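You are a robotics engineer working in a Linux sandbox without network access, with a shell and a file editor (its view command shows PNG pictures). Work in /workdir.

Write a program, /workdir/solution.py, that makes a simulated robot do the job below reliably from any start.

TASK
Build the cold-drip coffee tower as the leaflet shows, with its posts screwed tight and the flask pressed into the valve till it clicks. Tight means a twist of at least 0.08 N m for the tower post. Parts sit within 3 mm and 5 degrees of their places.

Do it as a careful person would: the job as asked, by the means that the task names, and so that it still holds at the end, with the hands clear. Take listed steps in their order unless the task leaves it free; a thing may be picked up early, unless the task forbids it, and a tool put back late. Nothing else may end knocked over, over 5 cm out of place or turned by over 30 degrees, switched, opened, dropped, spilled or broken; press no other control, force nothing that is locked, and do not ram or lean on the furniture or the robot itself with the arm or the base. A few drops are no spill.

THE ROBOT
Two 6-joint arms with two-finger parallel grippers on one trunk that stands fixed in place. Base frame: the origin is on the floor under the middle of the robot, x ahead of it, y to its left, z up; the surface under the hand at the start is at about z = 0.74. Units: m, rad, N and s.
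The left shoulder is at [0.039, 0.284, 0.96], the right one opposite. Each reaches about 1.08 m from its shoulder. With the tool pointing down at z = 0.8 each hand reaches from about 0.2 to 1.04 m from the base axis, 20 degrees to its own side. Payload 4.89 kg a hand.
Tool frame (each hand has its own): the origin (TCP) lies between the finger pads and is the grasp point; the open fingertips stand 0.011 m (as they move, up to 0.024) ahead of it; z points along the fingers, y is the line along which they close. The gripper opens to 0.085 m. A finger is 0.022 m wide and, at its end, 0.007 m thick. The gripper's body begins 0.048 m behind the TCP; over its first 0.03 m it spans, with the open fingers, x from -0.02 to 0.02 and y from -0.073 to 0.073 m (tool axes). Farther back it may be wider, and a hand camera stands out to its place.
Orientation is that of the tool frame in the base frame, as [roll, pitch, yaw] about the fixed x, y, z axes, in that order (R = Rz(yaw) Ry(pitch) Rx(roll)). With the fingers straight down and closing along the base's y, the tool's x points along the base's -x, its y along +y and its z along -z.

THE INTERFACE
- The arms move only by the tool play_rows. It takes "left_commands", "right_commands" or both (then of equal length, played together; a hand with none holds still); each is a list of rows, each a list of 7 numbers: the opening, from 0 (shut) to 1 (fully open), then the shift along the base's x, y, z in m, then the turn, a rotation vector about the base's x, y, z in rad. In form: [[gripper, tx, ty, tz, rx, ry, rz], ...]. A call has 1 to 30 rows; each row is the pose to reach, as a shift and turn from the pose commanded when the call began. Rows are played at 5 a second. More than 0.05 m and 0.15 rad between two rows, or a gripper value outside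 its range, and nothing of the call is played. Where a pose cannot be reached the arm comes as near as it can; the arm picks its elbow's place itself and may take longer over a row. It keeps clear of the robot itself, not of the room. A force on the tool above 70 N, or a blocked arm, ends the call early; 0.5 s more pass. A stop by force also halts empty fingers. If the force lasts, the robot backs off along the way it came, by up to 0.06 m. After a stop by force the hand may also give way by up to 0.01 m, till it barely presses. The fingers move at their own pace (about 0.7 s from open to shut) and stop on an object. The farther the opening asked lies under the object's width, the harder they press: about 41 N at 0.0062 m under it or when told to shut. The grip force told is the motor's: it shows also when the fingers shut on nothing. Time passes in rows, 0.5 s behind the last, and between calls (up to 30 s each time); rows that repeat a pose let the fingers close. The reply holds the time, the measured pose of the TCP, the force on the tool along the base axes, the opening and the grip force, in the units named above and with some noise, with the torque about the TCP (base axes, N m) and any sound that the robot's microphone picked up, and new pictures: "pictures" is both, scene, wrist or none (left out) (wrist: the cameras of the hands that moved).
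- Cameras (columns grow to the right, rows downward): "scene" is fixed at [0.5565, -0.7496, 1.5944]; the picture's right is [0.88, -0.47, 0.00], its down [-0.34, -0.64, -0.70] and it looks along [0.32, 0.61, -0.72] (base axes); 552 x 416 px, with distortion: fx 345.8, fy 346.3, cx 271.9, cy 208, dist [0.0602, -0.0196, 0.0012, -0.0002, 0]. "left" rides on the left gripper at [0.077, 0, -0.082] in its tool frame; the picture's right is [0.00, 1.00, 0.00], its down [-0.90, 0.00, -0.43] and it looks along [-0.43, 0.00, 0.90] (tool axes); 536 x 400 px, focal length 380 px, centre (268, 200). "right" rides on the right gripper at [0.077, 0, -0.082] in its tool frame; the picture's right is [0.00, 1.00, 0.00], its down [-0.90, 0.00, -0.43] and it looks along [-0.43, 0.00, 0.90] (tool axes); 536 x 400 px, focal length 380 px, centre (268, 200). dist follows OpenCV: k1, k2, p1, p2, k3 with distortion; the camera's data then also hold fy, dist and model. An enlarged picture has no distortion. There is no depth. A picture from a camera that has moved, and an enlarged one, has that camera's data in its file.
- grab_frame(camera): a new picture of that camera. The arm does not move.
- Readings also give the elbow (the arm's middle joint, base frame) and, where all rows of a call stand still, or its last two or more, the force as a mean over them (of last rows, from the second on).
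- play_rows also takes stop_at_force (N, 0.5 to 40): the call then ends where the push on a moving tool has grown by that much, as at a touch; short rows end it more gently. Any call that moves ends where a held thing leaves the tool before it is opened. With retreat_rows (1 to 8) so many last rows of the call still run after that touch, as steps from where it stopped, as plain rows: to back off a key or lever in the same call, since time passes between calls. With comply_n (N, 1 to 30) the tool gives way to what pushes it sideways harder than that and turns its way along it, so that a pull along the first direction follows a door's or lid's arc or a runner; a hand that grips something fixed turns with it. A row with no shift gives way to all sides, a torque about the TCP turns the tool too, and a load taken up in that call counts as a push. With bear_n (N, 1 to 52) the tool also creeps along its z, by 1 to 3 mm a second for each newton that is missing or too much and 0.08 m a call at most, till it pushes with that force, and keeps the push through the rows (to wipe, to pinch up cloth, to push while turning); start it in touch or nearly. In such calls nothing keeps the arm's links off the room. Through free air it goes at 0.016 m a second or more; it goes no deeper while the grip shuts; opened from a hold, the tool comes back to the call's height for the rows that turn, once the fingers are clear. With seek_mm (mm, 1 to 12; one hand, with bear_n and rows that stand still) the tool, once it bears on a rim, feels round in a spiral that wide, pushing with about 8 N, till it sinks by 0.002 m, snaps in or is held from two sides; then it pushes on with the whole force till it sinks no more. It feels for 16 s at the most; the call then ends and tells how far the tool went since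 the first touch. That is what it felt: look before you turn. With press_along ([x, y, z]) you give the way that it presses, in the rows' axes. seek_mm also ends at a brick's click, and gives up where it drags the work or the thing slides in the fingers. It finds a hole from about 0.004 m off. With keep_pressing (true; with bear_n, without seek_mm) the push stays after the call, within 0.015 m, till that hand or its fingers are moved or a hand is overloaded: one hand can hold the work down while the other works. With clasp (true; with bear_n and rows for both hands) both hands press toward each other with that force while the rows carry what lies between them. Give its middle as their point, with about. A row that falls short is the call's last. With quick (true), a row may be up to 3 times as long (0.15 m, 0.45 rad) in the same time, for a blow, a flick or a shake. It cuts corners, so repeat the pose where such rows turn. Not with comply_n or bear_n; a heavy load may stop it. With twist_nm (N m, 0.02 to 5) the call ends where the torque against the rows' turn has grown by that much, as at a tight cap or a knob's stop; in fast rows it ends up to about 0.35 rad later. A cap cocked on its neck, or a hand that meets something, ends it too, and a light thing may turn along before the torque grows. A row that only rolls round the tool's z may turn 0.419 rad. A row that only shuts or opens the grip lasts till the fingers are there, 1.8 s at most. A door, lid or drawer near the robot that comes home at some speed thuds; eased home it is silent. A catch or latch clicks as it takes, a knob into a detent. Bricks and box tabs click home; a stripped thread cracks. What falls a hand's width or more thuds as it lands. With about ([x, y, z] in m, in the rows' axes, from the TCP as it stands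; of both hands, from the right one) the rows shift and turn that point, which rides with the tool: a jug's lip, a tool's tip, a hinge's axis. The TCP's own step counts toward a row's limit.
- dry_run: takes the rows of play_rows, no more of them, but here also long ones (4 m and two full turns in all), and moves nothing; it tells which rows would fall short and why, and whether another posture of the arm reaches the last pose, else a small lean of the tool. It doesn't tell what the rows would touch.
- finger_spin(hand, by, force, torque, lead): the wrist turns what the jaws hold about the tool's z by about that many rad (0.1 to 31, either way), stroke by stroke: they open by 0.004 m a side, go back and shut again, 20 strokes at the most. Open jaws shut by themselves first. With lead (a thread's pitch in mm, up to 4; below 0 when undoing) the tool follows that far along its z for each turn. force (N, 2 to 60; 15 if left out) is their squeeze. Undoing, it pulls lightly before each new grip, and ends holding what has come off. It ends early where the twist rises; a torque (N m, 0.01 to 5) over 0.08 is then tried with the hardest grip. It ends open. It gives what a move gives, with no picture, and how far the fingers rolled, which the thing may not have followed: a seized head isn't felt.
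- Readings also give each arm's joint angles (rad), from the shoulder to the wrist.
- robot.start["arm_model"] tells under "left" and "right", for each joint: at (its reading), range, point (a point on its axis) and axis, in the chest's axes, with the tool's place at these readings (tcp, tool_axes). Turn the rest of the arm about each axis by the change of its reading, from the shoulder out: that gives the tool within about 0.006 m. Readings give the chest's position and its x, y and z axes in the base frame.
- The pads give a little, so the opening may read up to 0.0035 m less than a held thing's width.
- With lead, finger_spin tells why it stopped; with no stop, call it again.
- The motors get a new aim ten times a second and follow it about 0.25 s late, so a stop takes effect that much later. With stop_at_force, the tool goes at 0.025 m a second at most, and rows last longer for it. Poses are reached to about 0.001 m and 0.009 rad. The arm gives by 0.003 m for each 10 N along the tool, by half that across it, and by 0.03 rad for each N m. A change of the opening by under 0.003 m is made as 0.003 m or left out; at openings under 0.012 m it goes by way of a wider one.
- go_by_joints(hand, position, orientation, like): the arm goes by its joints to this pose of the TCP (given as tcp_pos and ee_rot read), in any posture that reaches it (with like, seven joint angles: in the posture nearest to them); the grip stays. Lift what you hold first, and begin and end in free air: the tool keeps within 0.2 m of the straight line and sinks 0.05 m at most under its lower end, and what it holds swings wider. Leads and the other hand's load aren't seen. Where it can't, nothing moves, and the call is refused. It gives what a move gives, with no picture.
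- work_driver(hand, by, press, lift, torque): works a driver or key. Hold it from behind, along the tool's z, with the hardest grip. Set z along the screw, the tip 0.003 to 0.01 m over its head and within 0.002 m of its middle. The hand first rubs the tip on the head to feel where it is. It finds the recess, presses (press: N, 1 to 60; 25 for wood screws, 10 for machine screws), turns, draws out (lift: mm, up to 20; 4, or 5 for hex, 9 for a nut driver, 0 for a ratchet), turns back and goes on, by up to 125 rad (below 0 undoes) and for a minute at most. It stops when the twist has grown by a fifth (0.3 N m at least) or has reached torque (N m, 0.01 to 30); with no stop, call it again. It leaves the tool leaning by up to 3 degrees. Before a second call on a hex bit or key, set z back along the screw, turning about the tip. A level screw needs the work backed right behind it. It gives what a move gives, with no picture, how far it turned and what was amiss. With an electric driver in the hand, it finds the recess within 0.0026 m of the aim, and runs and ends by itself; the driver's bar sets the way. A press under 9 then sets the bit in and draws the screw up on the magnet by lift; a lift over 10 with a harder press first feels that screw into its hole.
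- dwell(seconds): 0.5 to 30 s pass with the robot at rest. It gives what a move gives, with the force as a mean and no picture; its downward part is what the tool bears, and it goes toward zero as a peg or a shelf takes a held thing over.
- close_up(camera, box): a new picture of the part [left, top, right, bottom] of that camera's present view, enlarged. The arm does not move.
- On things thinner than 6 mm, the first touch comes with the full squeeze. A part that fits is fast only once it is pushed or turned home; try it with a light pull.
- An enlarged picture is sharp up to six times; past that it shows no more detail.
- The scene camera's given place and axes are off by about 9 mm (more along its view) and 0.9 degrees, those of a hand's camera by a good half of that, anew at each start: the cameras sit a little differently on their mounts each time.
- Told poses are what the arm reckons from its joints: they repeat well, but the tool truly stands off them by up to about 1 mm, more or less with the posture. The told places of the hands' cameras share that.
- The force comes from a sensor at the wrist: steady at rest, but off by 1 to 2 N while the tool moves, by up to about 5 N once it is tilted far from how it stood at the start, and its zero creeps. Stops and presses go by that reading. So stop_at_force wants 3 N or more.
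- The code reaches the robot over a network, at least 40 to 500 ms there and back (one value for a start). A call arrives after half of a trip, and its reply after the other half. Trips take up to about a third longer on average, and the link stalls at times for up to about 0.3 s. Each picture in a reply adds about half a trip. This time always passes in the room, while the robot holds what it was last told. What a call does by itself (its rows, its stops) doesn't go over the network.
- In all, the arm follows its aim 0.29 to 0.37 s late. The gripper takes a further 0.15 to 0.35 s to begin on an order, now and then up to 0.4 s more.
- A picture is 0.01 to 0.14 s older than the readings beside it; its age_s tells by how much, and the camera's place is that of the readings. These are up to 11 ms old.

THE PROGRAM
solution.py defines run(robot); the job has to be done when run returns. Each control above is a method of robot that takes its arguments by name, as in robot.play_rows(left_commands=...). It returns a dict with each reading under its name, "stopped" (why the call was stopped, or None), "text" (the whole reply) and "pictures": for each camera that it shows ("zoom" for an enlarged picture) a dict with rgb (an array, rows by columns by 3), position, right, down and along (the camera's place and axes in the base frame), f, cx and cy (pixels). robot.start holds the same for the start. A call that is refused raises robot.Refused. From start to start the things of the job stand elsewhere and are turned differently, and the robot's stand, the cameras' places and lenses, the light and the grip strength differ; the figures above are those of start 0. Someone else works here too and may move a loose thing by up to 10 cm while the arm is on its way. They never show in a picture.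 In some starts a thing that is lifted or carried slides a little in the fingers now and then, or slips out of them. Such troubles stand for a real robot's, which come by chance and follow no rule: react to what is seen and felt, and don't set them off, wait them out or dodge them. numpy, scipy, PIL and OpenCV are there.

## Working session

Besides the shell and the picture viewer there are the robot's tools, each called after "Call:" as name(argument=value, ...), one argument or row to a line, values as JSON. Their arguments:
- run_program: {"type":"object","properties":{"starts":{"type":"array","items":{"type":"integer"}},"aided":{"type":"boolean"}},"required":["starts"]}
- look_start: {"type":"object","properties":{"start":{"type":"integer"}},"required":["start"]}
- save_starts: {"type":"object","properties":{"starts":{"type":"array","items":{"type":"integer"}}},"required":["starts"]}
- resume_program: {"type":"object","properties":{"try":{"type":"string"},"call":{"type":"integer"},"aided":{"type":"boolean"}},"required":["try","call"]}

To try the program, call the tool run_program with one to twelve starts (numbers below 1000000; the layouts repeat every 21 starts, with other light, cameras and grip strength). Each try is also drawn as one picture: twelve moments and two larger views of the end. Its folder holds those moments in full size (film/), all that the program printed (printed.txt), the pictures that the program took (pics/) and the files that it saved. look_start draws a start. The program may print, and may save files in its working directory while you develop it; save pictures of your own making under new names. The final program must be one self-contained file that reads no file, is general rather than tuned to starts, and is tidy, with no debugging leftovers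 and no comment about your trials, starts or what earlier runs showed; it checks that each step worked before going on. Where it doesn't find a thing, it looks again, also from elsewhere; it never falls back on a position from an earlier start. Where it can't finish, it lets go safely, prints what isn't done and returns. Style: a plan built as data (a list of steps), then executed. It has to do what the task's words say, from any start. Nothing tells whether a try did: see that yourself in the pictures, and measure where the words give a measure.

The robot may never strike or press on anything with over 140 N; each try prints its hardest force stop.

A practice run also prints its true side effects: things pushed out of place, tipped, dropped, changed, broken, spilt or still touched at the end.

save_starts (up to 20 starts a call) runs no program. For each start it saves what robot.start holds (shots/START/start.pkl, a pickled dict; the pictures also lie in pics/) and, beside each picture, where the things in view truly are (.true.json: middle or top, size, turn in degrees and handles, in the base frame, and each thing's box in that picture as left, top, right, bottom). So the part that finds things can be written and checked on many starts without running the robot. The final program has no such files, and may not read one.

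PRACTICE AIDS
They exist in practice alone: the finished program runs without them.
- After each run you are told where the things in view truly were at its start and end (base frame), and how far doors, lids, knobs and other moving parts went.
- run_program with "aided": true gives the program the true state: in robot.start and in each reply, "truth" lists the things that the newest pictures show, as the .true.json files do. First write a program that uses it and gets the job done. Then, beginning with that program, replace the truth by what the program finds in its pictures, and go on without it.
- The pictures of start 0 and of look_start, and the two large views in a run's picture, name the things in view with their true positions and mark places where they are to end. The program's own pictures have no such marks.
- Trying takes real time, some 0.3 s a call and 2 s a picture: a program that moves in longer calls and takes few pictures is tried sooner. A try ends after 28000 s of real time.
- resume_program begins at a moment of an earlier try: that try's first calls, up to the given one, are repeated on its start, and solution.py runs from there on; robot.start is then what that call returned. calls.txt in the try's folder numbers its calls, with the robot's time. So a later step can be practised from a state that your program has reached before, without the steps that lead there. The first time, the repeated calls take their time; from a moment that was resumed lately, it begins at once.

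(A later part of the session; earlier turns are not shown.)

```bash
cd /workdir; cat src/d_vision.py src/f_bench.py
```

```text
# ---------------------------------------------------------------- pictures

# Lowest and highest log brightness, red less green and blue less green, each beside the table's own.
COLOURS = {
    'table': [(-0.55, 0.3), (-0.022, 0.022), (-0.045, 0.045)],
    'pine': [(-0.8, -0.12), (0.035, 0.1), (-0.12, 0.01)],
    'wood': [(-1.45, -0.45), (0.1, 0.3), (-0.12, 0.14)],
    'hole': [(-3.0, -0.95), (0.0, 0.45), (-0.2, 0.2)],
    'black': [(-3.0, -0.7), (-0.05, 0.06), (-0.05, 0.18)],
    'grounds': [(-1.4, -0.65), (-0.02, 0.16), (-0.03, 0.12)],
    'glass': [(-0.65, -0.06), (-0.14, -0.04), (-0.08, 0.05)],
    'tan': [(-1.0, -0.15), (0.1, 0.33), (-0.35, -0.06)],
    'red': [(-1.1, -0.2), (0.36, 1.0), (-0.2, 0.1)],
    'brass': [(-1.6, 0.2), (0.05, 0.45), (-1.6, -0.35)],
    'white': [(-0.4, 0.7), (-0.09, -0.02), (0.08, 0.18)],
    'steel': [(-0.6, 0.7), (-0.1, -0.01), (0.08, 0.24)],
}
COLOUR_BLUR = np.array([0.15, 0.02, 0.03])
CONTRAST = np.array([[1 / 3, 1 / 3, 1 / 3], [2, -2, 0], [0, -1.5, 1.5]]).T


def likeness(tones, colour):
    low, high = np.array(COLOURS[colour]).T
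    return np.exp(-((np.maximum(0, np.maximum(low - tones, tones - high)) / COLOUR_BLUR) ** 2).sum(-1))


class View:
    """A picture of a hand camera, with its colours told beside the table's."""

    def __init__(self, arm, picture):
        self.arm, self.tool, self.width = arm, arm.pose, arm.width
        self.focal, self.centre = picture['f'], np.array([picture['cx'], picture['cy']]) - 0.5
        self.size = np.array(picture['rgb'].shape[1::-1])
        self.rgb = cv2.GaussianBlur(picture['rgb'].astype(np.float32), (0, 0), 0.7)
        red, green, blue = cv2.split(np.log(self.rgb + 8))
        self.tones = np.dstack([(red + green + blue) / 3, red - green, blue - green])
        if arm.table_tint is None:
            arm.table_tint = np.median(self.tones[90:280, 130:-130, 1:], axis=(0, 1))
        self.tones[..., 1:] -= arm.table_tint
        bare = (np.abs(self.tones[..., 1:]) < [0.035, 0.06]).all(-1) & (self.tones[..., 0] > 4.2)
        self.tones -= np.median(self.tones[bare][::7], 0) if bare.sum() > 15000 else np.float32([4.9, 0, 0])
        self.shades = {}

    @property
    def camera(self):
        return self.tool @ self.arm.mount

    @cached_property
    def unblocked(self):
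        pixels = np.indices(self.size // 4).T.reshape(-1, 2) * 4 + 1.5
        free = self.shows(self.camera.p + self.rays(pixels)).reshape(self.size[::-1] // 4)
        return cv2.resize(free.astype(np.float32), tuple(self.size)) > 0.9

    def shade(self, colour):
        """How much each pixel is like the colour."""
        if colour not in self.shades:
            self.shades[colour] = (likeness(self.tones, colour) * self.unblocked).astype(np.float32)
        return self.shades[colour]

    def project(self, points):
        local = self.camera.inverse().place(points)
        return self.focal * local[:, :2] / np.maximum(local[:, 2:], 1e-3) + self.centre

    def sample(self, image, points):
        columns, rows = self.project(points.reshape(-1, 3)).round().clip(0, self.size - 1).astype(int).T
        return image[rows, columns].reshape(points.shape[:-1] + image.shape[2:])

    def rays(self, pixels):
        return np.c_[(pixels - self.centre) / self.focal, np.ones(len(pixels))] @ self.camera.R.T

    def at_height(self, pixels, z):
        rays, eye = self.rays(pixels), self.camera.p
        return eye + rays * (z - eye[2]) / np.minimum(rays[:, 2:], -1e-3)

    def shows(self, points):
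        """Which points lie inside the picture and not behind the fingers."""
        pixels = self.project(points)
        inside = (pixels > 4).all(1) & (pixels < self.size - 5).all(1)
        eye = self.arm.mount.p
        rays = self.tool.inverse().place(points) - eye
        across = np.abs(rays[:, 0]).clip(1e-6)
        leave = np.minimum((fingertip(self.width) + 0.003 - eye[2]) / rays[:, 2].clip(1e-6), (eye[0] + 0.013) / across)
        first, last = eye + rays * ((eye[0] - 0.013) / across)[:, None], eye + rays * np.minimum(leave, 1)[:, None]
        blocked = (last[:, 0] < 0.013) & (np.abs(last[:, 1]) > self.width / 2 - 0.0015)
        return inside & ~(blocked & (np.abs(first[:, 1]) < self.width / 2 + 0.014 + 0.7 * np.abs(first[:, 2] - 0.02)))

    def lacks(self, thing):
        """Whether the table shows bare where the thing should be."""
        bare = [self.sample(self.shade('table'), points) * (1 - self.sample(self.shade(colour), points))
                for colour, probes in thing.kind.probes.items() for points in [thing.pose.place(probes)]]
        return np.concatenate(bare).mean() > 0.65

    def hulls(self, things):
        """The outline of each solid in view, by its corners as points of the part and as pixels."""
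        found, eye = [], self.camera.inverse()
        for thing in things:
            for solid in thing.kind.solids:
                local = (eye @ thing.pose).place(solid.points)
                ahead = local[:, 2] > 0.025
                pixels = self.focal * local[ahead, :2] / local[ahead, 2:] + self.centre
                if len(pixels) > 2 and (pixels.max(0) > 0).all() and (pixels.min(0) < self.size).all():
                    corners = cv2.convexHull(pixels.astype(np.float32), returnPoints=False)[:, 0]
                    found.append((thing, solid, solid.points[ahead][corners], pixels[corners]))
        return found

    def cover(self, hulls, grow):
        mask = np.zeros(self.size[::-1], np.uint8)
        for *_, pixels in hulls:
            cv2.fillConvexPoly(mask, (pixels * 8).round().astype(np.int32), 1, shift=3)
        return cv2.dilate(mask, np.ones((2 * grow + 1,) * 2)) > 0

    def outline(self, thing, hulls):
        """Points of the part on its visible outline, with their normals and colours."""
        hulls = [hull for hull in hulls if hull[1].colour]
        for _, solid, corners, pixels in [hull for hull in hulls if hull[0] is thing]:
            sides = np.roll(pixels, -1, 0) - pixels
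            ends = np.r_[0, np.cumsum(norm(sides, axis=1))]
            along = np.linspace(1e-6, ends[-1], int(np.clip(ends[-1] / 4, 20, 200)), endpoint=False)
            side = np.searchsorted(ends, along) - 1
            share = ((along - ends[side]) / (ends[side + 1] - ends[side]))[:, None]
            points = corners[side] * (1 - share) + np.roll(corners, -1, 0)[side] * share
            placed = thing.pose.place(points)
            spots, clear = self.project(placed), self.shows(placed)
            for other, piece, _, border in hulls:
                if piece.colour == 'hole' or other is thing and (piece is solid or piece.colour == 'glass'):
                    continue
                over = overlapped(spots, border)
                if piece.colour != solid.colour and over.any():
                    over &= placed[:, 2] < other.pose.place(piece.points)[:, 2].max() - 0.001
                clear &= ~over
            if clear.any():
                normals = sides[side, ::-1] * [1, -1] / norm(sides[side], axis=1)[:, None]
                yield points[clear], normals[clear], solid.colour

    def edges(self, spots, normals, colour, reach):
        """Where the colour ends along each normal, and how clear that edge is."""
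        offsets = np.arange(-reach - 3, reach + 3.1, 0.5)
        across = np.array([-1, 0, 1])[:, None, None, None] * (normals[:, None, ::-1] * [1, -1])
        grid = (spots[:, None] + offsets[:, None] * normals[:, None] + across).astype(np.float32)
        rgb, tones = (np.mean([cv2.remap(image, line, None, cv2.INTER_LINEAR, borderMode=cv2.BORDER_REPLICATE)
                               for line in grid], 0) for image in (self.rgb, self.tones))
        change = gaussian_filter1d(rgb, 1.0, axis=1, order=1) / (rgb.mean((1, 2), keepdims=True) + 8)
        slope = norm(change @ CONTRAST, axis=2)
        match = likeness(tones, colour)
        ending = np.maximum(match[:, 1:-11], match[:, 3:-9]) * (1 - 0.6 * match[:, 10:-2])
        peak = (slope[:, 6:-6] >= slope[:, 5:-7]) & (slope[:, 6:-6] >= slope[:, 7:-5])
        merit = peak * np.sqrt(slope[:, 6:-6]) * (0.15 + ending) / (1 + 0.5 * (offsets[6:-6] / reach) ** 2)
        best, rows = merit.argmax(1), np.arange(len(spots))
        before, here, after = (slope[rows, best + k] for k in (5, 6, 7))
        found = offsets[best + 6] + 0.25 * np.clip((before - after) / (before + after - 2 * here - 1e-9), -2, 2)
        quality = peak[rows, best] * np.minimum(here / 0.02, 1) * (0.15 + 0.85 * ending[rows, best])
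        return spots + found[:, None] * normals, quality


def overlapped(spots, border, margin=2.0):
    """Which pixels lie in or close to a convex polygon."""
    if (spots.min(0) > border.max(0) + margin).any() or (spots.max(0) < border.min(0) - margin).any():
        return np.zeros(len(spots), bool)
    normals = (np.roll(border, -1, 0) - border)[:, ::-1] * [1, -1]
    normals /= norm(normals, axis=1)[:, None] + 1e-9
    return (spots @ normals.T - (border * normals).sum(1)).max(1) < margin


# ---------------------------------------------------------------- fitting parts to their outlines

FIRM = 1e-6
MOUNT_SPREAD = [0.004] * 3 + [0.007] * 3


@dataclass
class Body:
    """Things that move as one, by about the spread: a shift and a turn in the frame `about`."""
    things: list
    spread: list
    about: Pose
    marks: int = 0
    support: float = 0

    @property
    def found(self):
        """Enough of its outline was in view, and lay on edges of the right colour."""
        return self.marks >= 12 and self.support > 0.3


def loose_body(thing):
    """A part that stands can only slide, and one that lies can also lean on something."""
    if abs(thing.pose.axis[2]) > 0.9999:
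        return Body([thing], [0.02, 0.02, FIRM, FIRM, FIRM, 0.3 if thing.kind.sides else FIRM], Pose(thing.pose.p))
    return Body([thing], [0.02, 0.02, 0.0005, 0.2, 0.2, 0.2], Pose(thing.middle))


def fit(bodies, views, others=(), reaches=(8, 4, 2), arms=()):
    """Moves the bodies, and the cameras of these arms on their mounts, till outlines and edges agree."""
    everything = {*others, *(thing for body in bodies for thing in body.things)}
    prior = np.ravel([body.spread for body in bodies] + [MOUNT_SPREAD] * len(arms)) ** -2.0
    moved = np.zeros(len(prior))
    for reach in reaches:
        marks = []
        for view in views:
            hulls = view.hulls(everything)
            marks += [(index, view, thing, points, normals,
                       *view.edges(view.project(thing.pose.place(points)), normals, colour, reach))
                      for index, body in enumerate(bodies) for thing in body.things
                      for points, normals, colour in view.outline(thing, hulls)]
        for scale in (reach, reach / 2, reach / 3, reach / 4):
            curve, pull, hits = np.diag(prior), prior * moved, [[] for _ in bodies]
            for index, view, thing, points, normals, edges, quality in marks:
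                misses, slopes = misfit(view, thing.pose.place(points), normals, edges, bodies[index].about)
                blocks = [index] + [len(bodies) + k for k, arm in enumerate(arms) if arm is view.arm]
                unknowns = (6 * np.array(blocks)[:, None] + np.arange(6)).ravel()
                slopes, weights = slopes[:, :len(unknowns)], quality / (1 + (misses / scale) ** 2)
                curve[np.ix_(unknowns, unknowns)] += slopes.T @ (slopes * weights[:, None])
                pull[unknowns] += slopes.T @ (weights * misses)
                hits[index].extend((np.abs(misses) < 1.5) & (quality > 0.35))
            step = -np.linalg.solve(curve, pull)
            moved += step
            changes = [Pose(change[:3], turn(change[3:])) for change in step.reshape(-1, 6)]
            for body, change, hit in zip(bodies, changes, hits):
                body.marks, body.support = len(hit), np.mean(hit or 0)
                for thing in body.things:
                    thing.pose = body.about @ change @ body.about.inverse() @ thing.pose
            for arm, change in zip(arms, changes[len(bodies):]):
                arm.mount = arm.mount @ change
    return bodies[0]


def misfit(view, placed, normals, edges, about):
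    """The pixels by which the points miss their edges, and how that changes as they or the camera move."""
    camera = view.camera
    local = camera.inverse().place(placed)
    flat = local[:, :2] / local[:, 2:]
    slope = np.c_[normals, -(normals * flat).sum(1)] * view.focal / local[:, 2:]
    pull = slope @ camera.R.T @ about.R
    misses = ((view.focal * flat + view.centre - edges) * normals).sum(1)
    return misses, np.c_[pull, np.cross(about.inverse().place(placed), pull), -slope, -np.cross(local, slope)]


# ---------------------------------------------------------------- searching for parts

WAYS = np.array([level(angle) for angle in np.arange(12) * np.pi / 6])


class Search:
    """Weighs where the colours that the known things leave unexplained speak for a kind of part."""

    def __init__(self, kind, views, known):
        self.kind, self.views, self.known = kind, views, known
        self.colours, self.probes = list(kind.probes), list(kind.probes.values())
        self.maps = [self.weigh_pixels(view) for view in views]

    def weigh_pixels(self, view):
        """Layers: the evidence for each colour, whether it counts, whether it's free, whether it's in view."""
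        hulls = view.hulls(self.known)
        covered, explained = view.cover(hulls, 3), np.zeros(view.size[::-1], bool)
        for colour in {solid.colour for _, solid, *_ in hulls} - {None}:
            explained |= view.cover([hull for hull in hulls if hull[1].colour == colour], 3) & (view.shade(colour) > 0.1)
        any_own = np.max([view.shade(colour) for colour in self.colours], 0)
        counts = view.unblocked & (~covered | ~explained & (any_own > 0.5))
        evidence = [counts * (np.maximum(view.shade(colour), 0.6 * any_own) - view.shade('table') * (1 - any_own))
                    for colour in self.colours]
        free = np.maximum(np.maximum(view.shade('table'), view.shade('pine')), covered & view.unblocked)
        return np.dstack(evidence + [counts, free, view.unblocked]).astype(np.float32)

    def summed(self, points):
        return sum(view.sample(layers, points) for view, layers in zip(self.views, self.maps)).mean(1)

    def evidence(self, poses):
        """From -1 for bare table to 1 for the part's own colours, and how many views' worth speak of it."""
        sums = [self.summed(poses.place(probes))[:, [layer, -3]] for layer, probes in enumerate(self.probes)]
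        total, count = np.average(sums, 0, [len(probes) for probes in self.probes]).T
        return total / (count + 1e-6), count

    def score(self, poses):
        """The evidence, made less by few views and by a place that isn't surrounded by the table."""
        skin = poses.place(self.kind.skin)
        middle = skin.mean(1, keepdims=True)
        around = middle + WAYS * (((skin - middle) @ WAYS.T).max(1)[..., None] + 0.02)
        free, whole = self.summed(around * [1, 1, 0] + TABLE * UP)[:, -2:].T
        value, count = self.evidence(poses)
        return value * count / (count + 0.5) * np.minimum(1, 0.1 + 1.5 * free / (whole + 0.1))

    def guesses(self, stances, random, count=500):
        """Poses that put some point of the part on some pixel of its colour, small patches included."""
        for view, layers in zip(self.views, self.maps):
            for layer, probes in enumerate(self.probes):
                likely = cv2.erode((layers[..., layer] > 0.7).astype(np.uint8), np.ones((2, 2)))
                _, labels, stats, _ = cv2.connectedComponentsWithStats(likely)
                rows, columns = np.nonzero(likely & (stats[labels, 4] > 12))
                if len(rows):
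                    chances = stats[labels[rows, columns], 4] ** -0.7
                    pixels = random.choice(np.c_[columns, rows], count, p=chances / chances.sum())
                    spins = Pose(np.zeros(3)).spun(random.uniform(0, 2 * np.pi, count))
                    poses = spins @ stacked(stances)[random.integers(len(stances), size=count)]
                    points = (poses @ Pose(random.choice(probes, count))).p
                    yield poses.shifted(view.at_height(pixels, points[:, 2:]) - points)

    def polish(self, thing, random):
        for scale in (0.012, 0.008, 0.004, 0.002):
            shifts, yaws = random.normal(0, scale, (150, 3)) * [1, 1, 0], random.normal(0, 20 * scale, 150)
            poses = Pose(thing.middle + shifts, yawed(yaws)) @ thing.pose.shifted(-thing.middle)
            thing.pose = poses[self.score(poses).argmax()]

    def refit(self, thing):
        """Fits the outline. A part that isn't round is tried at every heading as well."""
        if self.kind.sides:
            fit([loose_body(thing)], self.views, self.known, (12, 6))
            poses = thing.pose.spun(np.linspace(-np.pi, np.pi, 120) / self.kind.sides)
            thing.pose = poses[gaussian_filter1d(self.evidence(poses)[0], 2, mode='wrap').argmax()]
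        return fit([loose_body(thing)], self.views, self.known)

    def best(self, stances, is_possible, tries=5):
        """The part that fits best among the places that are possible, or None."""
        random = np.random.default_rng(len(self.known))
        batches = list(self.guesses(stances, random)) or [stacked(stances)]
        poses = Pose(np.vstack([batch.p for batch in batches]), np.vstack([batch.R for batch in batches]))
        middles = (poses @ Pose(self.kind.middle)).p
        scores, best, merit = self.score(poses) * is_possible(middles), None, 0
        for _ in range(tries):
            if scores.max() < max(0.1, 0.8 * merit):
                break
            first = scores.argmax()
            thing = Thing(self.kind, poses[first])
            self.polish(thing, random)
            scores[(norm(middles - middles[first], axis=1) < 0.02) & (poses.axis @ poses.axis[first] > 0.9)] = 0
            body = self.refit(thing)
            score = self.score(stacked([thing.pose]))[0]
            if body.found and score > 0.25 and score * body.support > merit:
                best, merit = thing, score * body.support
        return best
# ---------------------------------------------------------------- what is on the table

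STOCK = [BASE, FULL_RACK, LARGE_HOLDER, SMALL_HOLDER, FLASK, CARAFE, CUP, LID, FUNNEL, SPREADER, VALVE,
         FINIAL, FINIAL, FINIAL, BLOCK]
LANDMARKS = (BASE, LARGE_HOLDER, SMALL_HOLDER, LID, FUNNEL, SPREADER, FINIAL)
GRID = np.stack(np.meshgrid(np.arange(0.4, 1.3, 0.005), np.arange(-0.95, 1.0, 0.005), [TABLE]), -1)[:, :, 0]


def stances(kind, fallen):
    """How the part is put out, or any way it may lie after a fall. The flask's bulb rests on one of its facets."""
    if kind is FLASK:
        return [kind.resting(0).shifted(0.0055 * UP)] + [kind.resting(tilt) for tilt in (1.13, 1.45, 1.77)]
    return kind.stances() if fallen else [kind.resting(0)]


def largest_patch(cells):
    """The convex outline of the largest patch of grid cells."""
    cells = cv2.morphologyEx(cells.astype(np.uint8), cv2.MORPH_OPEN, np.ones((3, 3)))
    _, labels, stats, _ = cv2.connectedComponentsWithStats(cells)
    if len(stats) < 2:
        return np.zeros((0, 2))
    hull = cv2.convexHull(GRID[labels == 1 + stats[1:, 4].argmax()][:, :2].astype(np.float32))
    return cv2.approxPolyDP(hull, 0.006, True)[:, 0].astype(float)


def outward(polygon):
    sides = np.roll(polygon, -1, 0) - polygon
    return sides[:, ::-1] * [1, -1] / norm(sides, axis=1)[:, None]


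@dataclass
class Bench:
    things: list = field(default_factory=list)
    edge: np.ndarray = None
    leaflet: np.ndarray = field(default_factory=lambda: np.zeros((0, 8)))

    def all(self, kind):
        return [thing for thing in self.things if thing.kind is kind]

    def present(self, *without):
        return [thing for thing in self.things if thing.state != 'lost' and thing not in without]

    def drums(self, *without):
        return np.vstack([self.leaflet] + [thing.drums() for thing in self.present(*without) if thing.state != 'held'])

    def margin(self, points):
        """How far inside the table's edge the points are."""
        return ((self.edge * outward(self.edge)).sum(1) - points[..., :2] @ outward(self.edge).T).min(-1)

    def is_on_table(self, points):
        return (self.margin(points) > 0) & (depth_outside(points, self.leaflet) > 0)

    def map_table(self, views):
        """Finds the table's edge, and the leaflet that leans back from it."""
        def seen_as(colour):
            return np.max([view.sample(view.shade(colour), GRID) for view in views], 0) > 0.7
        self.edge = largest_patch(seen_as('table'))
        if len(self.edge) < 3:
            raise Trouble('the table is not in view')
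        white = cv2.morphologyEx(seen_as('white').astype(np.uint8), cv2.MORPH_CLOSE, np.ones((4, 4)))
        paper = largest_patch(white & ~seen_as('table') & (self.margin(GRID) > -0.1))
        if len(paper) > 2:
            ends = np.stack([paper, np.roll(paper, -1, 0)], 1)
            side = np.argmax(norm(ends[:, 1] - ends[:, 0], axis=1) * (outward(paper)[:, 0] < -0.7))
            back = np.r_[-outward(paper)[side], 0]
            self.leaflet = np.array([[*(np.r_[ends[side].mean(0), TABLE] + (0.05 + 0.45 * rise) * back + rise * UP),
                                      *np.cross(back, UP), 0.045, norm(ends[side, 1] - ends[side, 0]) / 2 + 0.02]
                                     for rise in np.arange(0.01, 0.3, 0.045)])

    def missing(self):
        kinds = list(STOCK)
        for thing in self.things:
            if thing.kind is not POST:
                kinds.remove(FULL_RACK if thing.kind is RACK else thing.kind)
        return kinds

    def take_stock(self, views):
        """Adds the parts that these views show for the first time."""
        for kind in self.missing():
            thing = Search(kind, views, self.present()).best(stances(kind, False), self.is_on_table)
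            if thing and kind is FULL_RACK:
                self.things += [Thing(POST, thing.pose @ Pose(place)) for place in RACK_PLACES]
                self.things.append(Thing(RACK, thing.pose, 'fixed'))
            elif thing:
                self.things.append(Thing(kind, thing.pose, 'fixed' if kind is BLOCK else 'loose'))
            if thing and kind is BASE:
                self.calibrate(views, (16, 8, 4))
                Search(BASE, views, []).refit(self.things[-1])

    def calibrate(self, views, reaches=(8, 4, 2)):
        """Finds how the cameras sit on their mounts, from parts that they saw in several poses of the wrist."""
        bodies = [loose_body(thing) for thing in self.present() if thing.kind in LANDMARKS]
        fit(bodies, views, self.present(), reaches, list(dict.fromkeys(view.arm for view in views)))

    def refit(self, views):
        for thing in self.present():
            Search(thing.kind, views, self.present(thing)).refit(thing)

    def search(self, thing, views, fallen):
        """Looks for a part anywhere in these views, on the table or on the base, and tells whether it is there."""
        ways = stances(thing.kind, fallen)
        ways += [way.shifted(BASE.height * UP) for way in ways if fallen]
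        found = Search(thing.kind, views, self.present(thing)).best(ways, self.is_on_table, 8)
        if found:
            thing.pose, thing.state = found.pose, 'loose'
        return bool(found)

    def ceiling(self, point):
        """How high a hand has to rise from this point to be out from between the posts."""
        posts = [post for post in self.all(POST) if post.state == 'built']
        among = posts and norm((point - self.all(BASE)[0].pose.p)[:2]) < BASE.radius + 0.01
        return TABLE + 0.35 if among else TABLE

    def gaps(self, starts, ends, thing):
        """How near the thing comes, seen from above, to each of some straight lines."""
        skin = thing.pose.place(thing.kind.skin)[:, None, :2]
        lines = (ends - starts)[..., :2]
        share = np.clip(((skin - starts[..., :2]) * lines).sum(-1) / ((lines ** 2).sum(-1) + 1e-9), 0, 1)
        return norm(skin - starts[..., :2] - share[..., None] * lines, axis=-1).min(0) - 0.003
```

```bash
cd /workdir; cat src/g_grips.py src/h_hands.py
```

```text
# ---------------------------------------------------------------- choosing grips and places

TILTS = np.radians([0, 12, 25, 35, 45, 55, 65, 75, 90])
TAKING_PLAY, LEAVING_PLAY = 0.016, 0.009
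STANDOFF = 0.08


@dataclass
class Grip:
    """The tool's pose in the part's frame, and the part's width between the pads."""
    tool: Pose
    width: float
    cost: float


@cache
def grips(kind):
    """Grips that lean about the line of the jaws, with the camera under or over the hand, the best first."""
    found = []
    for rank, zone in enumerate(kind.zones):
        for tilt in np.r_[TILTS, -TILTS[1:4]] if zone.out else TILTS:
            for flip in (0, np.pi) if tilt or zone.out else (0,):
                R = pitched(tilt) @ FINGERS_DOWN @ yawed(flip)
                bite = 10 if tilt < 1.2 else min(10, zone.width / 2 - 3)
                contact = np.array([zone.out, 0, zone.floor + bite * np.cos(tilt) + 11 * abs(np.sin(tilt))]) * MM
                tool = Pose(contact + (bite * MM - fingertip(zone.width * MM)) * R[:, 2], R)
                found.append(Grip(tool, zone.width * MM, rank + abs(tilt) * (0.6 if flip else 1.2)))
    return sorted(found, key=lambda grip: grip.cost)


def awkwardness(space, lines):
    """For each tool pose of some stacks that are passed in turn: more for little room or reach, infinite for none."""
    slack = np.min([joint_slack(posture(space.side, tools)[0]) for tools in lines], 0)
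    cost = np.where(slack > 0.06, 6 * np.maximum(0.35 - slack, 0) + 0.05 / (0.5 + slack.clip(0)), np.inf)
    for tools in lines:
        left = np.flatnonzero(cost < np.inf)
        gaps = space.clearance(tools[left])
        cost[left] += np.where(gaps > 0.001, 3 * np.maximum(1 - gaps / 0.018, 0) ** 2 / len(lines), np.inf)
    return cost


class Stop:
    """A pose at which a part is to be taken or left, among the things that stand on the bench by then."""

    def __init__(self, bench, thing, pose, taking, sink=0.0):
        self.kind, self.pose, self.taking, self.sink = thing.kind, pose, taking, sink
        self.others, self.own = bench.drums(thing), Thing(thing.kind, pose).drums()
        self.ceiling, self.known = bench.ceiling(pose.place(thing.kind.middle)), {}

    def rise(self, grip):
        return max(STANDOFF, self.sink + 0.045, self.ceiling - (self.pose @ grip.tool).p[2])

    def best(self, side, grip):
        """The cost of this grip here, and the pose of the part, turned about its axis to suit it."""
        if (side, id(grip)) not in self.known:
            poses = self.pose.spun(np.linspace(0, 2 * np.pi, self.kind.sides or 120, endpoint=False))
            tools, rise = poses @ grip.tool, self.rise(grip)
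            play = TAKING_PLAY if self.taking else LEAVING_PLAY
            spheres = hand_spheres(grip.width + play, play)
            steps = np.linspace(0, rise, 2 + int(rise / 0.03))
            cost = awkwardness(Space(side, self.others, spheres), [tools.shifted(step * UP) for step in steps])
            left = np.flatnonzero(cost < np.inf)
            away = -tools.axis[left] if self.taking else UP
            cost[left] += awkwardness(Space(side, np.vstack([self.others, self.own]), spheres),
                                      [tools[left].shifted(step * away) for step in steps])
            self.known[side, id(grip)] = cost.min() / 2, poses[cost.argmin()]
        return self.known[side, id(grip)]


@dataclass
class Move:
    side: str
    grip: Grip
    start: Stop
    end: Stop
    cost: float


def plan_move(start, end):
    """The best arm and grip for taking a part from one stop to the other, or None."""
    best, least = None, np.inf
    for grip in grips(start.kind):
        for side in SIDES:
            cost = grip.cost
            for stop in (end, start):
                cost += stop.best(side, grip)[0] if cost < least else 0
            if cost < least:
                best, least = Move(side, grip, start, end, cost), cost
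    return best


def free_spots(bench, thing, site):
    """Poses on the table for a part, clear of the other things and of the base's way to its site, near ones first."""
    base, radius = bench.all(BASE)[0], max(thing.kind.radius, 0.07 * (thing.kind is FLASK))
    spots = GRID[::3, ::3].reshape(-1, 3)
    spots = spots[(bench.margin(spots) > radius + 0.025) & (depth_outside(spots, bench.leaflet) > radius + 0.06)]
    room = np.min([bench.gaps(spots, spots, other) for other in bench.present(thing)]
                  + [norm(spots - point, axis=1) - BASE.radius - 0.02 for point in np.linspace(base.pose.p, site, 9)], 0)
    room -= radius
    far = np.min([norm((spots - shoulder(side))[:, :2], axis=1) for side in SIDES], 0)
    cost = norm(spots - thing.middle, axis=1) + 8 * np.maximum(0.055 - room, 0) + 3 * np.maximum(far - 0.8, 0)
    cost[room < 0.015] = np.inf
    for _ in range(25):
        if cost.min() == np.inf:
            return
        spot = spots[cost.argmin()]
        cost[norm(spots - spot, axis=1) < 0.06] = np.inf
        heading = yawed(bearing(spot - min(map(shoulder, SIDES), key=lambda joint: norm(spot - joint))))
        rest = Pose(np.zeros(3), heading) @ thing.kind.resting(1.13 if thing.kind is FLASK else 0)
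        yield rest.shifted((spot - rest.place(thing.kind.middle)) * [1, 1, 0])


def choose_site(bench):
    """Where the base is to stand: in easy reach of both arms, with few things in its way."""
    base = bench.all(BASE)[0]
    sites = GRID.reshape(-1, 3)
    sites = np.vstack([base.pose.p, sites[(np.abs(sites[:, :2] - [0.7, 0]) < [0.16, 0.22]).all(1)]])
    left, right = (norm((sites - shoulder(side))[:, :2], axis=1) for side in ('left', 'right'))
    cost = norm(sites - base.pose.p, axis=1) + 60 * (np.maximum(left - 0.79, 0) + np.maximum(right - 0.765, 0))
    cost += 300 * np.maximum(BASE.radius + 0.01 - bench.margin(sites), 0)
    for thing in bench.present(base):
        lack = crowding(bench, thing, sites)
        cost += 600 * lack if thing.state == 'fixed' else (lack > 0) * (2.5 if thing.kind is FLASK else 0.5)
    return sites[cost.argmin()]


def crowding(bench, thing, sites):
    """By how much a thing is too near to the base's way to each site, or to the tower that is to stand there."""
    start = bench.all(BASE)[0].pose.p
    on_the_way = min(0.012, bench.gaps(start, start[None], thing)[0] - BASE.radius - 0.003)
    return np.maximum(0, BASE.radius + np.maximum(on_the_way - bench.gaps(start, sites, thing),
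                                                  0.025 - bench.gaps(sites, sites, thing)))
# ---------------------------------------------------------------- looking, taking and leaving

SAFE_HEIGHT = 1.14
SQUEEZE = 0.009
IN_HAND = [0.005, 0.0005, 0.005, 0.005, 0.1, 0.005]
NEAR = [0.002, 0.002, FIRM, FIRM, FIRM]


def parking(side):
    return Pose(np.array([0.45, 0.55 * SIDES[side], SAFE_HEIGHT]), FINGERS_DOWN)


def survey_poses(side):
    sign, far = SIDES[side], pitched(0.45) @ FINGERS_DOWN @ yawed(2.6 * SIDES[side])
    return [Pose(np.array([x, y * sign, SAFE_HEIGHT]), R) for x, y, R in (
        (0.6, 0.45, FINGERS_DOWN), (0.6, 0.13, FINGERS_DOWN), (0.82, 0.1, yawed(-0.35 * sign) @ far), (0.84, 0.42, far))]


def backed(tool, distance):
    return tool.shifted(-distance * tool.axis)


class Hands:
    """Both arms at the bench. One works while the other is parked."""

    def __init__(self, robot):
        self.arms, self.bench = {side: Arm(robot, side) for side in SIDES}, Bench()

    def space(self, arm, *without):
        spheres = hand_spheres(max(arm.width, arm.opening))
        if arm.load:
            skin = arm.hold.place(arm.load.kind.skin)
            spheres = np.vstack([spheres, np.c_[skin, np.full(len(skin), 0.004)]])
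        return Space(arm.side, self.bench.drums(*without), spheres)

    def route(self, arm, goal):
        space = self.space(arm)
        path = find_route(space, arm.pose, goal)
        arm.follow(path, np.clip(0.8 * space.clearance(path)[1:], 0.008, 0.04))

    def park(self, *arms):
        for arm in arms:
            if norm(arm.pose.p - parking(arm.side).p) > 0.02:
                self.route(arm, parking(arm.side))

    def travel(self, arm, goal):
        self.park(*[other for other in self.arms.values() if other is not arm])
        self.route(arm, goal)

    def leave(self, arm):
        """Goes back out of a tight place by the way it came."""
        if arm.way_out:
            way_out, arm.way_out = arm.way_out, None
            arm.shift(Pose(arm.pose.p + (way_out.p - arm.pose.p) * min(1, 0.02 / (norm(way_out.p - arm.pose.p) + 1e-6)),
                           arm.pose.R), 0.006)
            arm.shift(way_out)

    def look(self, arm):
        """Takes a picture, and notes any loose part that has gone from its place."""
        view = arm.look()
        for thing in self.bench.present():
            if thing.state == 'loose' and view.lacks(thing):
                thing.state = 'lost'
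                say('gone:', thing.kind.name)  # DEV
        return view

    def look_at(self, point, distance, tilts=(0.0, 0.3, 0.6), unlike=()):
        """Looks at a point, from another side than in the given views."""
        turns = np.array([yawed(heading) @ pitched(tilt) @ FINGERS_DOWN @ yawed(roll) for tilt in tilts
                          for heading in np.arange(16) * np.pi / 8 for roll in np.arange(8) * np.pi / 4])
        cameras = Pose(point - distance * turns[:, :, 2], turns)
        tools, options = cameras @ CAMERA.inverse(), []
        sight_lines = point - np.linspace(0.06, distance, 12)[:, None, None] * cameras.axis
        cost = 20 * np.maximum(0.02 - depth_outside(sight_lines, self.bench.drums()).min(0), 0)
        cost += sum(6 * np.maximum(cameras.axis @ view.camera.axis - 0.75, 0) for view in unlike)
        cost[tools.p[:, 0] < 0.42] = np.inf
        for arm in self.arms.values():
            arm.opening = FULL_OPENING
            space = self.space(arm)
            total = cost + awkwardness(space, [tools]) + 10 * (space.clearance(tools) < ROOMY)
            total += norm(tools.p - arm.pose.p, axis=1) + 0.1 * norm(turn_of(tools.R @ arm.pose.R.T), axis=1)
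            options.append((total.min(), arm, tools[total.argmin()]))
        least, arm, tool = min(options, key=lambda option: option[0])
        if least > 10:
            raise Trouble('no place to look from')
        self.travel(arm, tool)
        return self.look(arm)

    def find_again(self, thing):
        """Looks for a part where it was last, and then all over the table."""
        last = np.r_[thing.middle[:2].clip([0.6, -0.5], [0.95, 0.6]), TABLE]
        places = [last, last] + sorted((np.array([x, y, TABLE]) for x in (0.65, 0.92) for y in (-0.45, -0.15, 0.15, 0.5)),
                                       key=lambda place: norm(place - last))
        views = []
        for place in places:
            views.append(self.look_at(place, 0.42, unlike=views[-1:]))
            if len(views) > 1 and self.bench.search(thing, views, True):
                close = []
                for _ in range(2):
                    close.append(self.look_at(thing.middle, 0.2 + thing.kind.height / 3, unlike=close))
                if self.bench.search(thing, close, True):
                    say('found again', thing.kind.name, thing.middle, 'tilt', np.degrees(thing.pose.tilt))  # DEV
                    return
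                thing.state, views = 'lost', views + close
        raise Trouble('the %s is nowhere in view' % thing.kind.name)

    def locate(self, thing, view):
        """Fits a part in a close view. If it isn't where it was, the move has to be planned anew."""
        before = thing.pose
        body = loose_body(thing)
        if thing.kind is POST and before.tilt < 0.1:
            body = Body([thing], [0.005, 0.005, FIRM, 0.02, 0.02, FIRM], Pose(before.p))
        fit([body], [view], self.bench.present(), (16, 8, 4, 2))
        say('locate', thing.kind.name, (thing.pose.p - before.p) / MM, 'tilt', np.degrees(thing.pose.tilt), 'support', body.support)  # DEV
        show(view, [thing], self.bench.present())  # DEV
        if thing.state == 'lost' or not body.found:
            thing.pose, thing.state = before, 'lost'
            raise Trouble('the %s is not where it was' % thing.kind.name)
        if norm(thing.middle - before.place(thing.kind.middle)) > 0.008:
            raise Trouble('the %s has shifted' % thing.kind.name)

    def see_hold(self, arm, view):
        """How the load sits in the fingers by this picture, or None if it doesn't show."""
        ghost = Thing(arm.load.kind, arm.pose @ (arm.hold_seen or arm.hold))
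        body = fit([Body([ghost], IN_HAND, arm.pose)], [view], self.bench.present(arm.load), (24, 12, 4, 2))
        seen = arm.pose.inverse() @ ghost.pose
        say('  hold', (seen.p - arm.hold.p) / MM, np.degrees(turn_of(seen.R @ arm.hold.R.T)), 'support', body.support, body.marks)  # DEV
        show(view, [ghost], self.bench.present(arm.load))  # DEV
        return seen if body.found else None

    def check_hold(self, arm, view):
        """Takes up any slide of the load since it was last seen. A post is long enough to be measured outright."""
        seen, before = self.see_hold(arm, view), arm.hold_seen
        if seen and (arm.load.kind is POST or not before):
            arm.hold = arm.hold_seen = seen
        elif seen and norm(seen.place(arm.load.kind.skin) - before.place(arm.load.kind.skin), axis=1).max() > 0.001:
            arm.hold, arm.hold_seen = seen @ before.inverse() @ arm.hold, seen
            say('  SLID')  # DEV
        arm.load.pose = arm.pose @ arm.hold

    def take(self, thing, move):
        arm, grip = self.arms[move.side], move.grip
        thing.pose, rise = move.start.best(move.side, grip)[1], move.start.rise(grip)
        say('take', thing.kind.name, arm.side, 'tilt', np.degrees(np.arccos(-grip.tool.R[2, 2])), 'under' if grip.tool.R[2, 0] <= 0 else 'over')  # DEV
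        arm.opening = grip.width + TAKING_PLAY
        self.travel(arm, backed(thing.pose @ grip.tool, rise))
        self.locate(thing, self.look(arm))
        tool = thing.pose @ grip.tool
        arm.way_out = backed(tool, rise)
        arm.shift(backed(tool, min(rise, STANDOFF) - 0.02 + max(0, rise - STANDOFF)))
        if arm.feel(tool, 6):
            raise Trouble('the fingers met something on their way to the %s' % thing.kind.name)
        arm.settle(tool)
        arm.set_opening(grip.width - SQUEEZE)
        say('  width', arm.width / MM, 'force', arm.force)  # DEV
        if not -0.005 < arm.width - grip.width < 0.002:
            arm.set_opening(grip.width + TAKING_PLAY)
            thing.state = 'lost'
            raise Trouble('the fingers did not close on the %s' % thing.kind.name)
        contact = Pose(tool.p + (fingertip(grip.width) - 0.01) * tool.axis, arm.pose.R)
        hold = contact.inverse() @ thing.pose
        hold = Pose(arm.pose.inverse().place(contact.p) * [1, 0, 1]) @ Pose(np.zeros(3), swing(hold.axis, hold.axis * [1, 0, 1])) @ hold
        arm.load, arm.hold, arm.hold_seen, thing.state = thing, hold, None, 'held'
        arm.way_out = arm.pose.shifted(rise * UP)
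        arm.hold_seen = self.see_hold(arm, arm.look())
        self.leave(arm)
        return arm

    def let_go(self, arm, state):
        thing, arm.load = arm.load, None
        thing.state = state
        arm.set_opening(arm.opening + SQUEEZE + LEAVING_PLAY + MM * (arm.opening == 0))
        self.leave(arm)

    def carry(self, arm, move):
        """Takes the load to above the end of its move."""
        pose = move.end.best(move.side, move.grip)[1]
        self.travel(arm, (pose @ arm.hold.inverse()).shifted(move.end.rise(move.grip) * UP))
        arm.way_out = arm.pose
        return pose

    def set_down(self, arm, move):
        thing, pose = arm.load, self.carry(arm, move)
        self.check_hold(arm, self.look(arm))
        arm.bring(pose.shifted(0.025 * UP))
        touched = arm.feel(arm.pose.shifted(-0.016 * UP)) or arm.feel(arm.pose.shifted(-0.016 * UP), 3, 0.0015)
        over = thing.pose.p[2] - pose.p[2]
        say('set down', thing.kind.name, pose.p, touched, over / MM)  # DEV
        if over > 0.006:
            raise Trouble('the %s met something above the table' % thing.kind.name)
        self.let_go(arm, 'loose')
        thing.pose = pose
```

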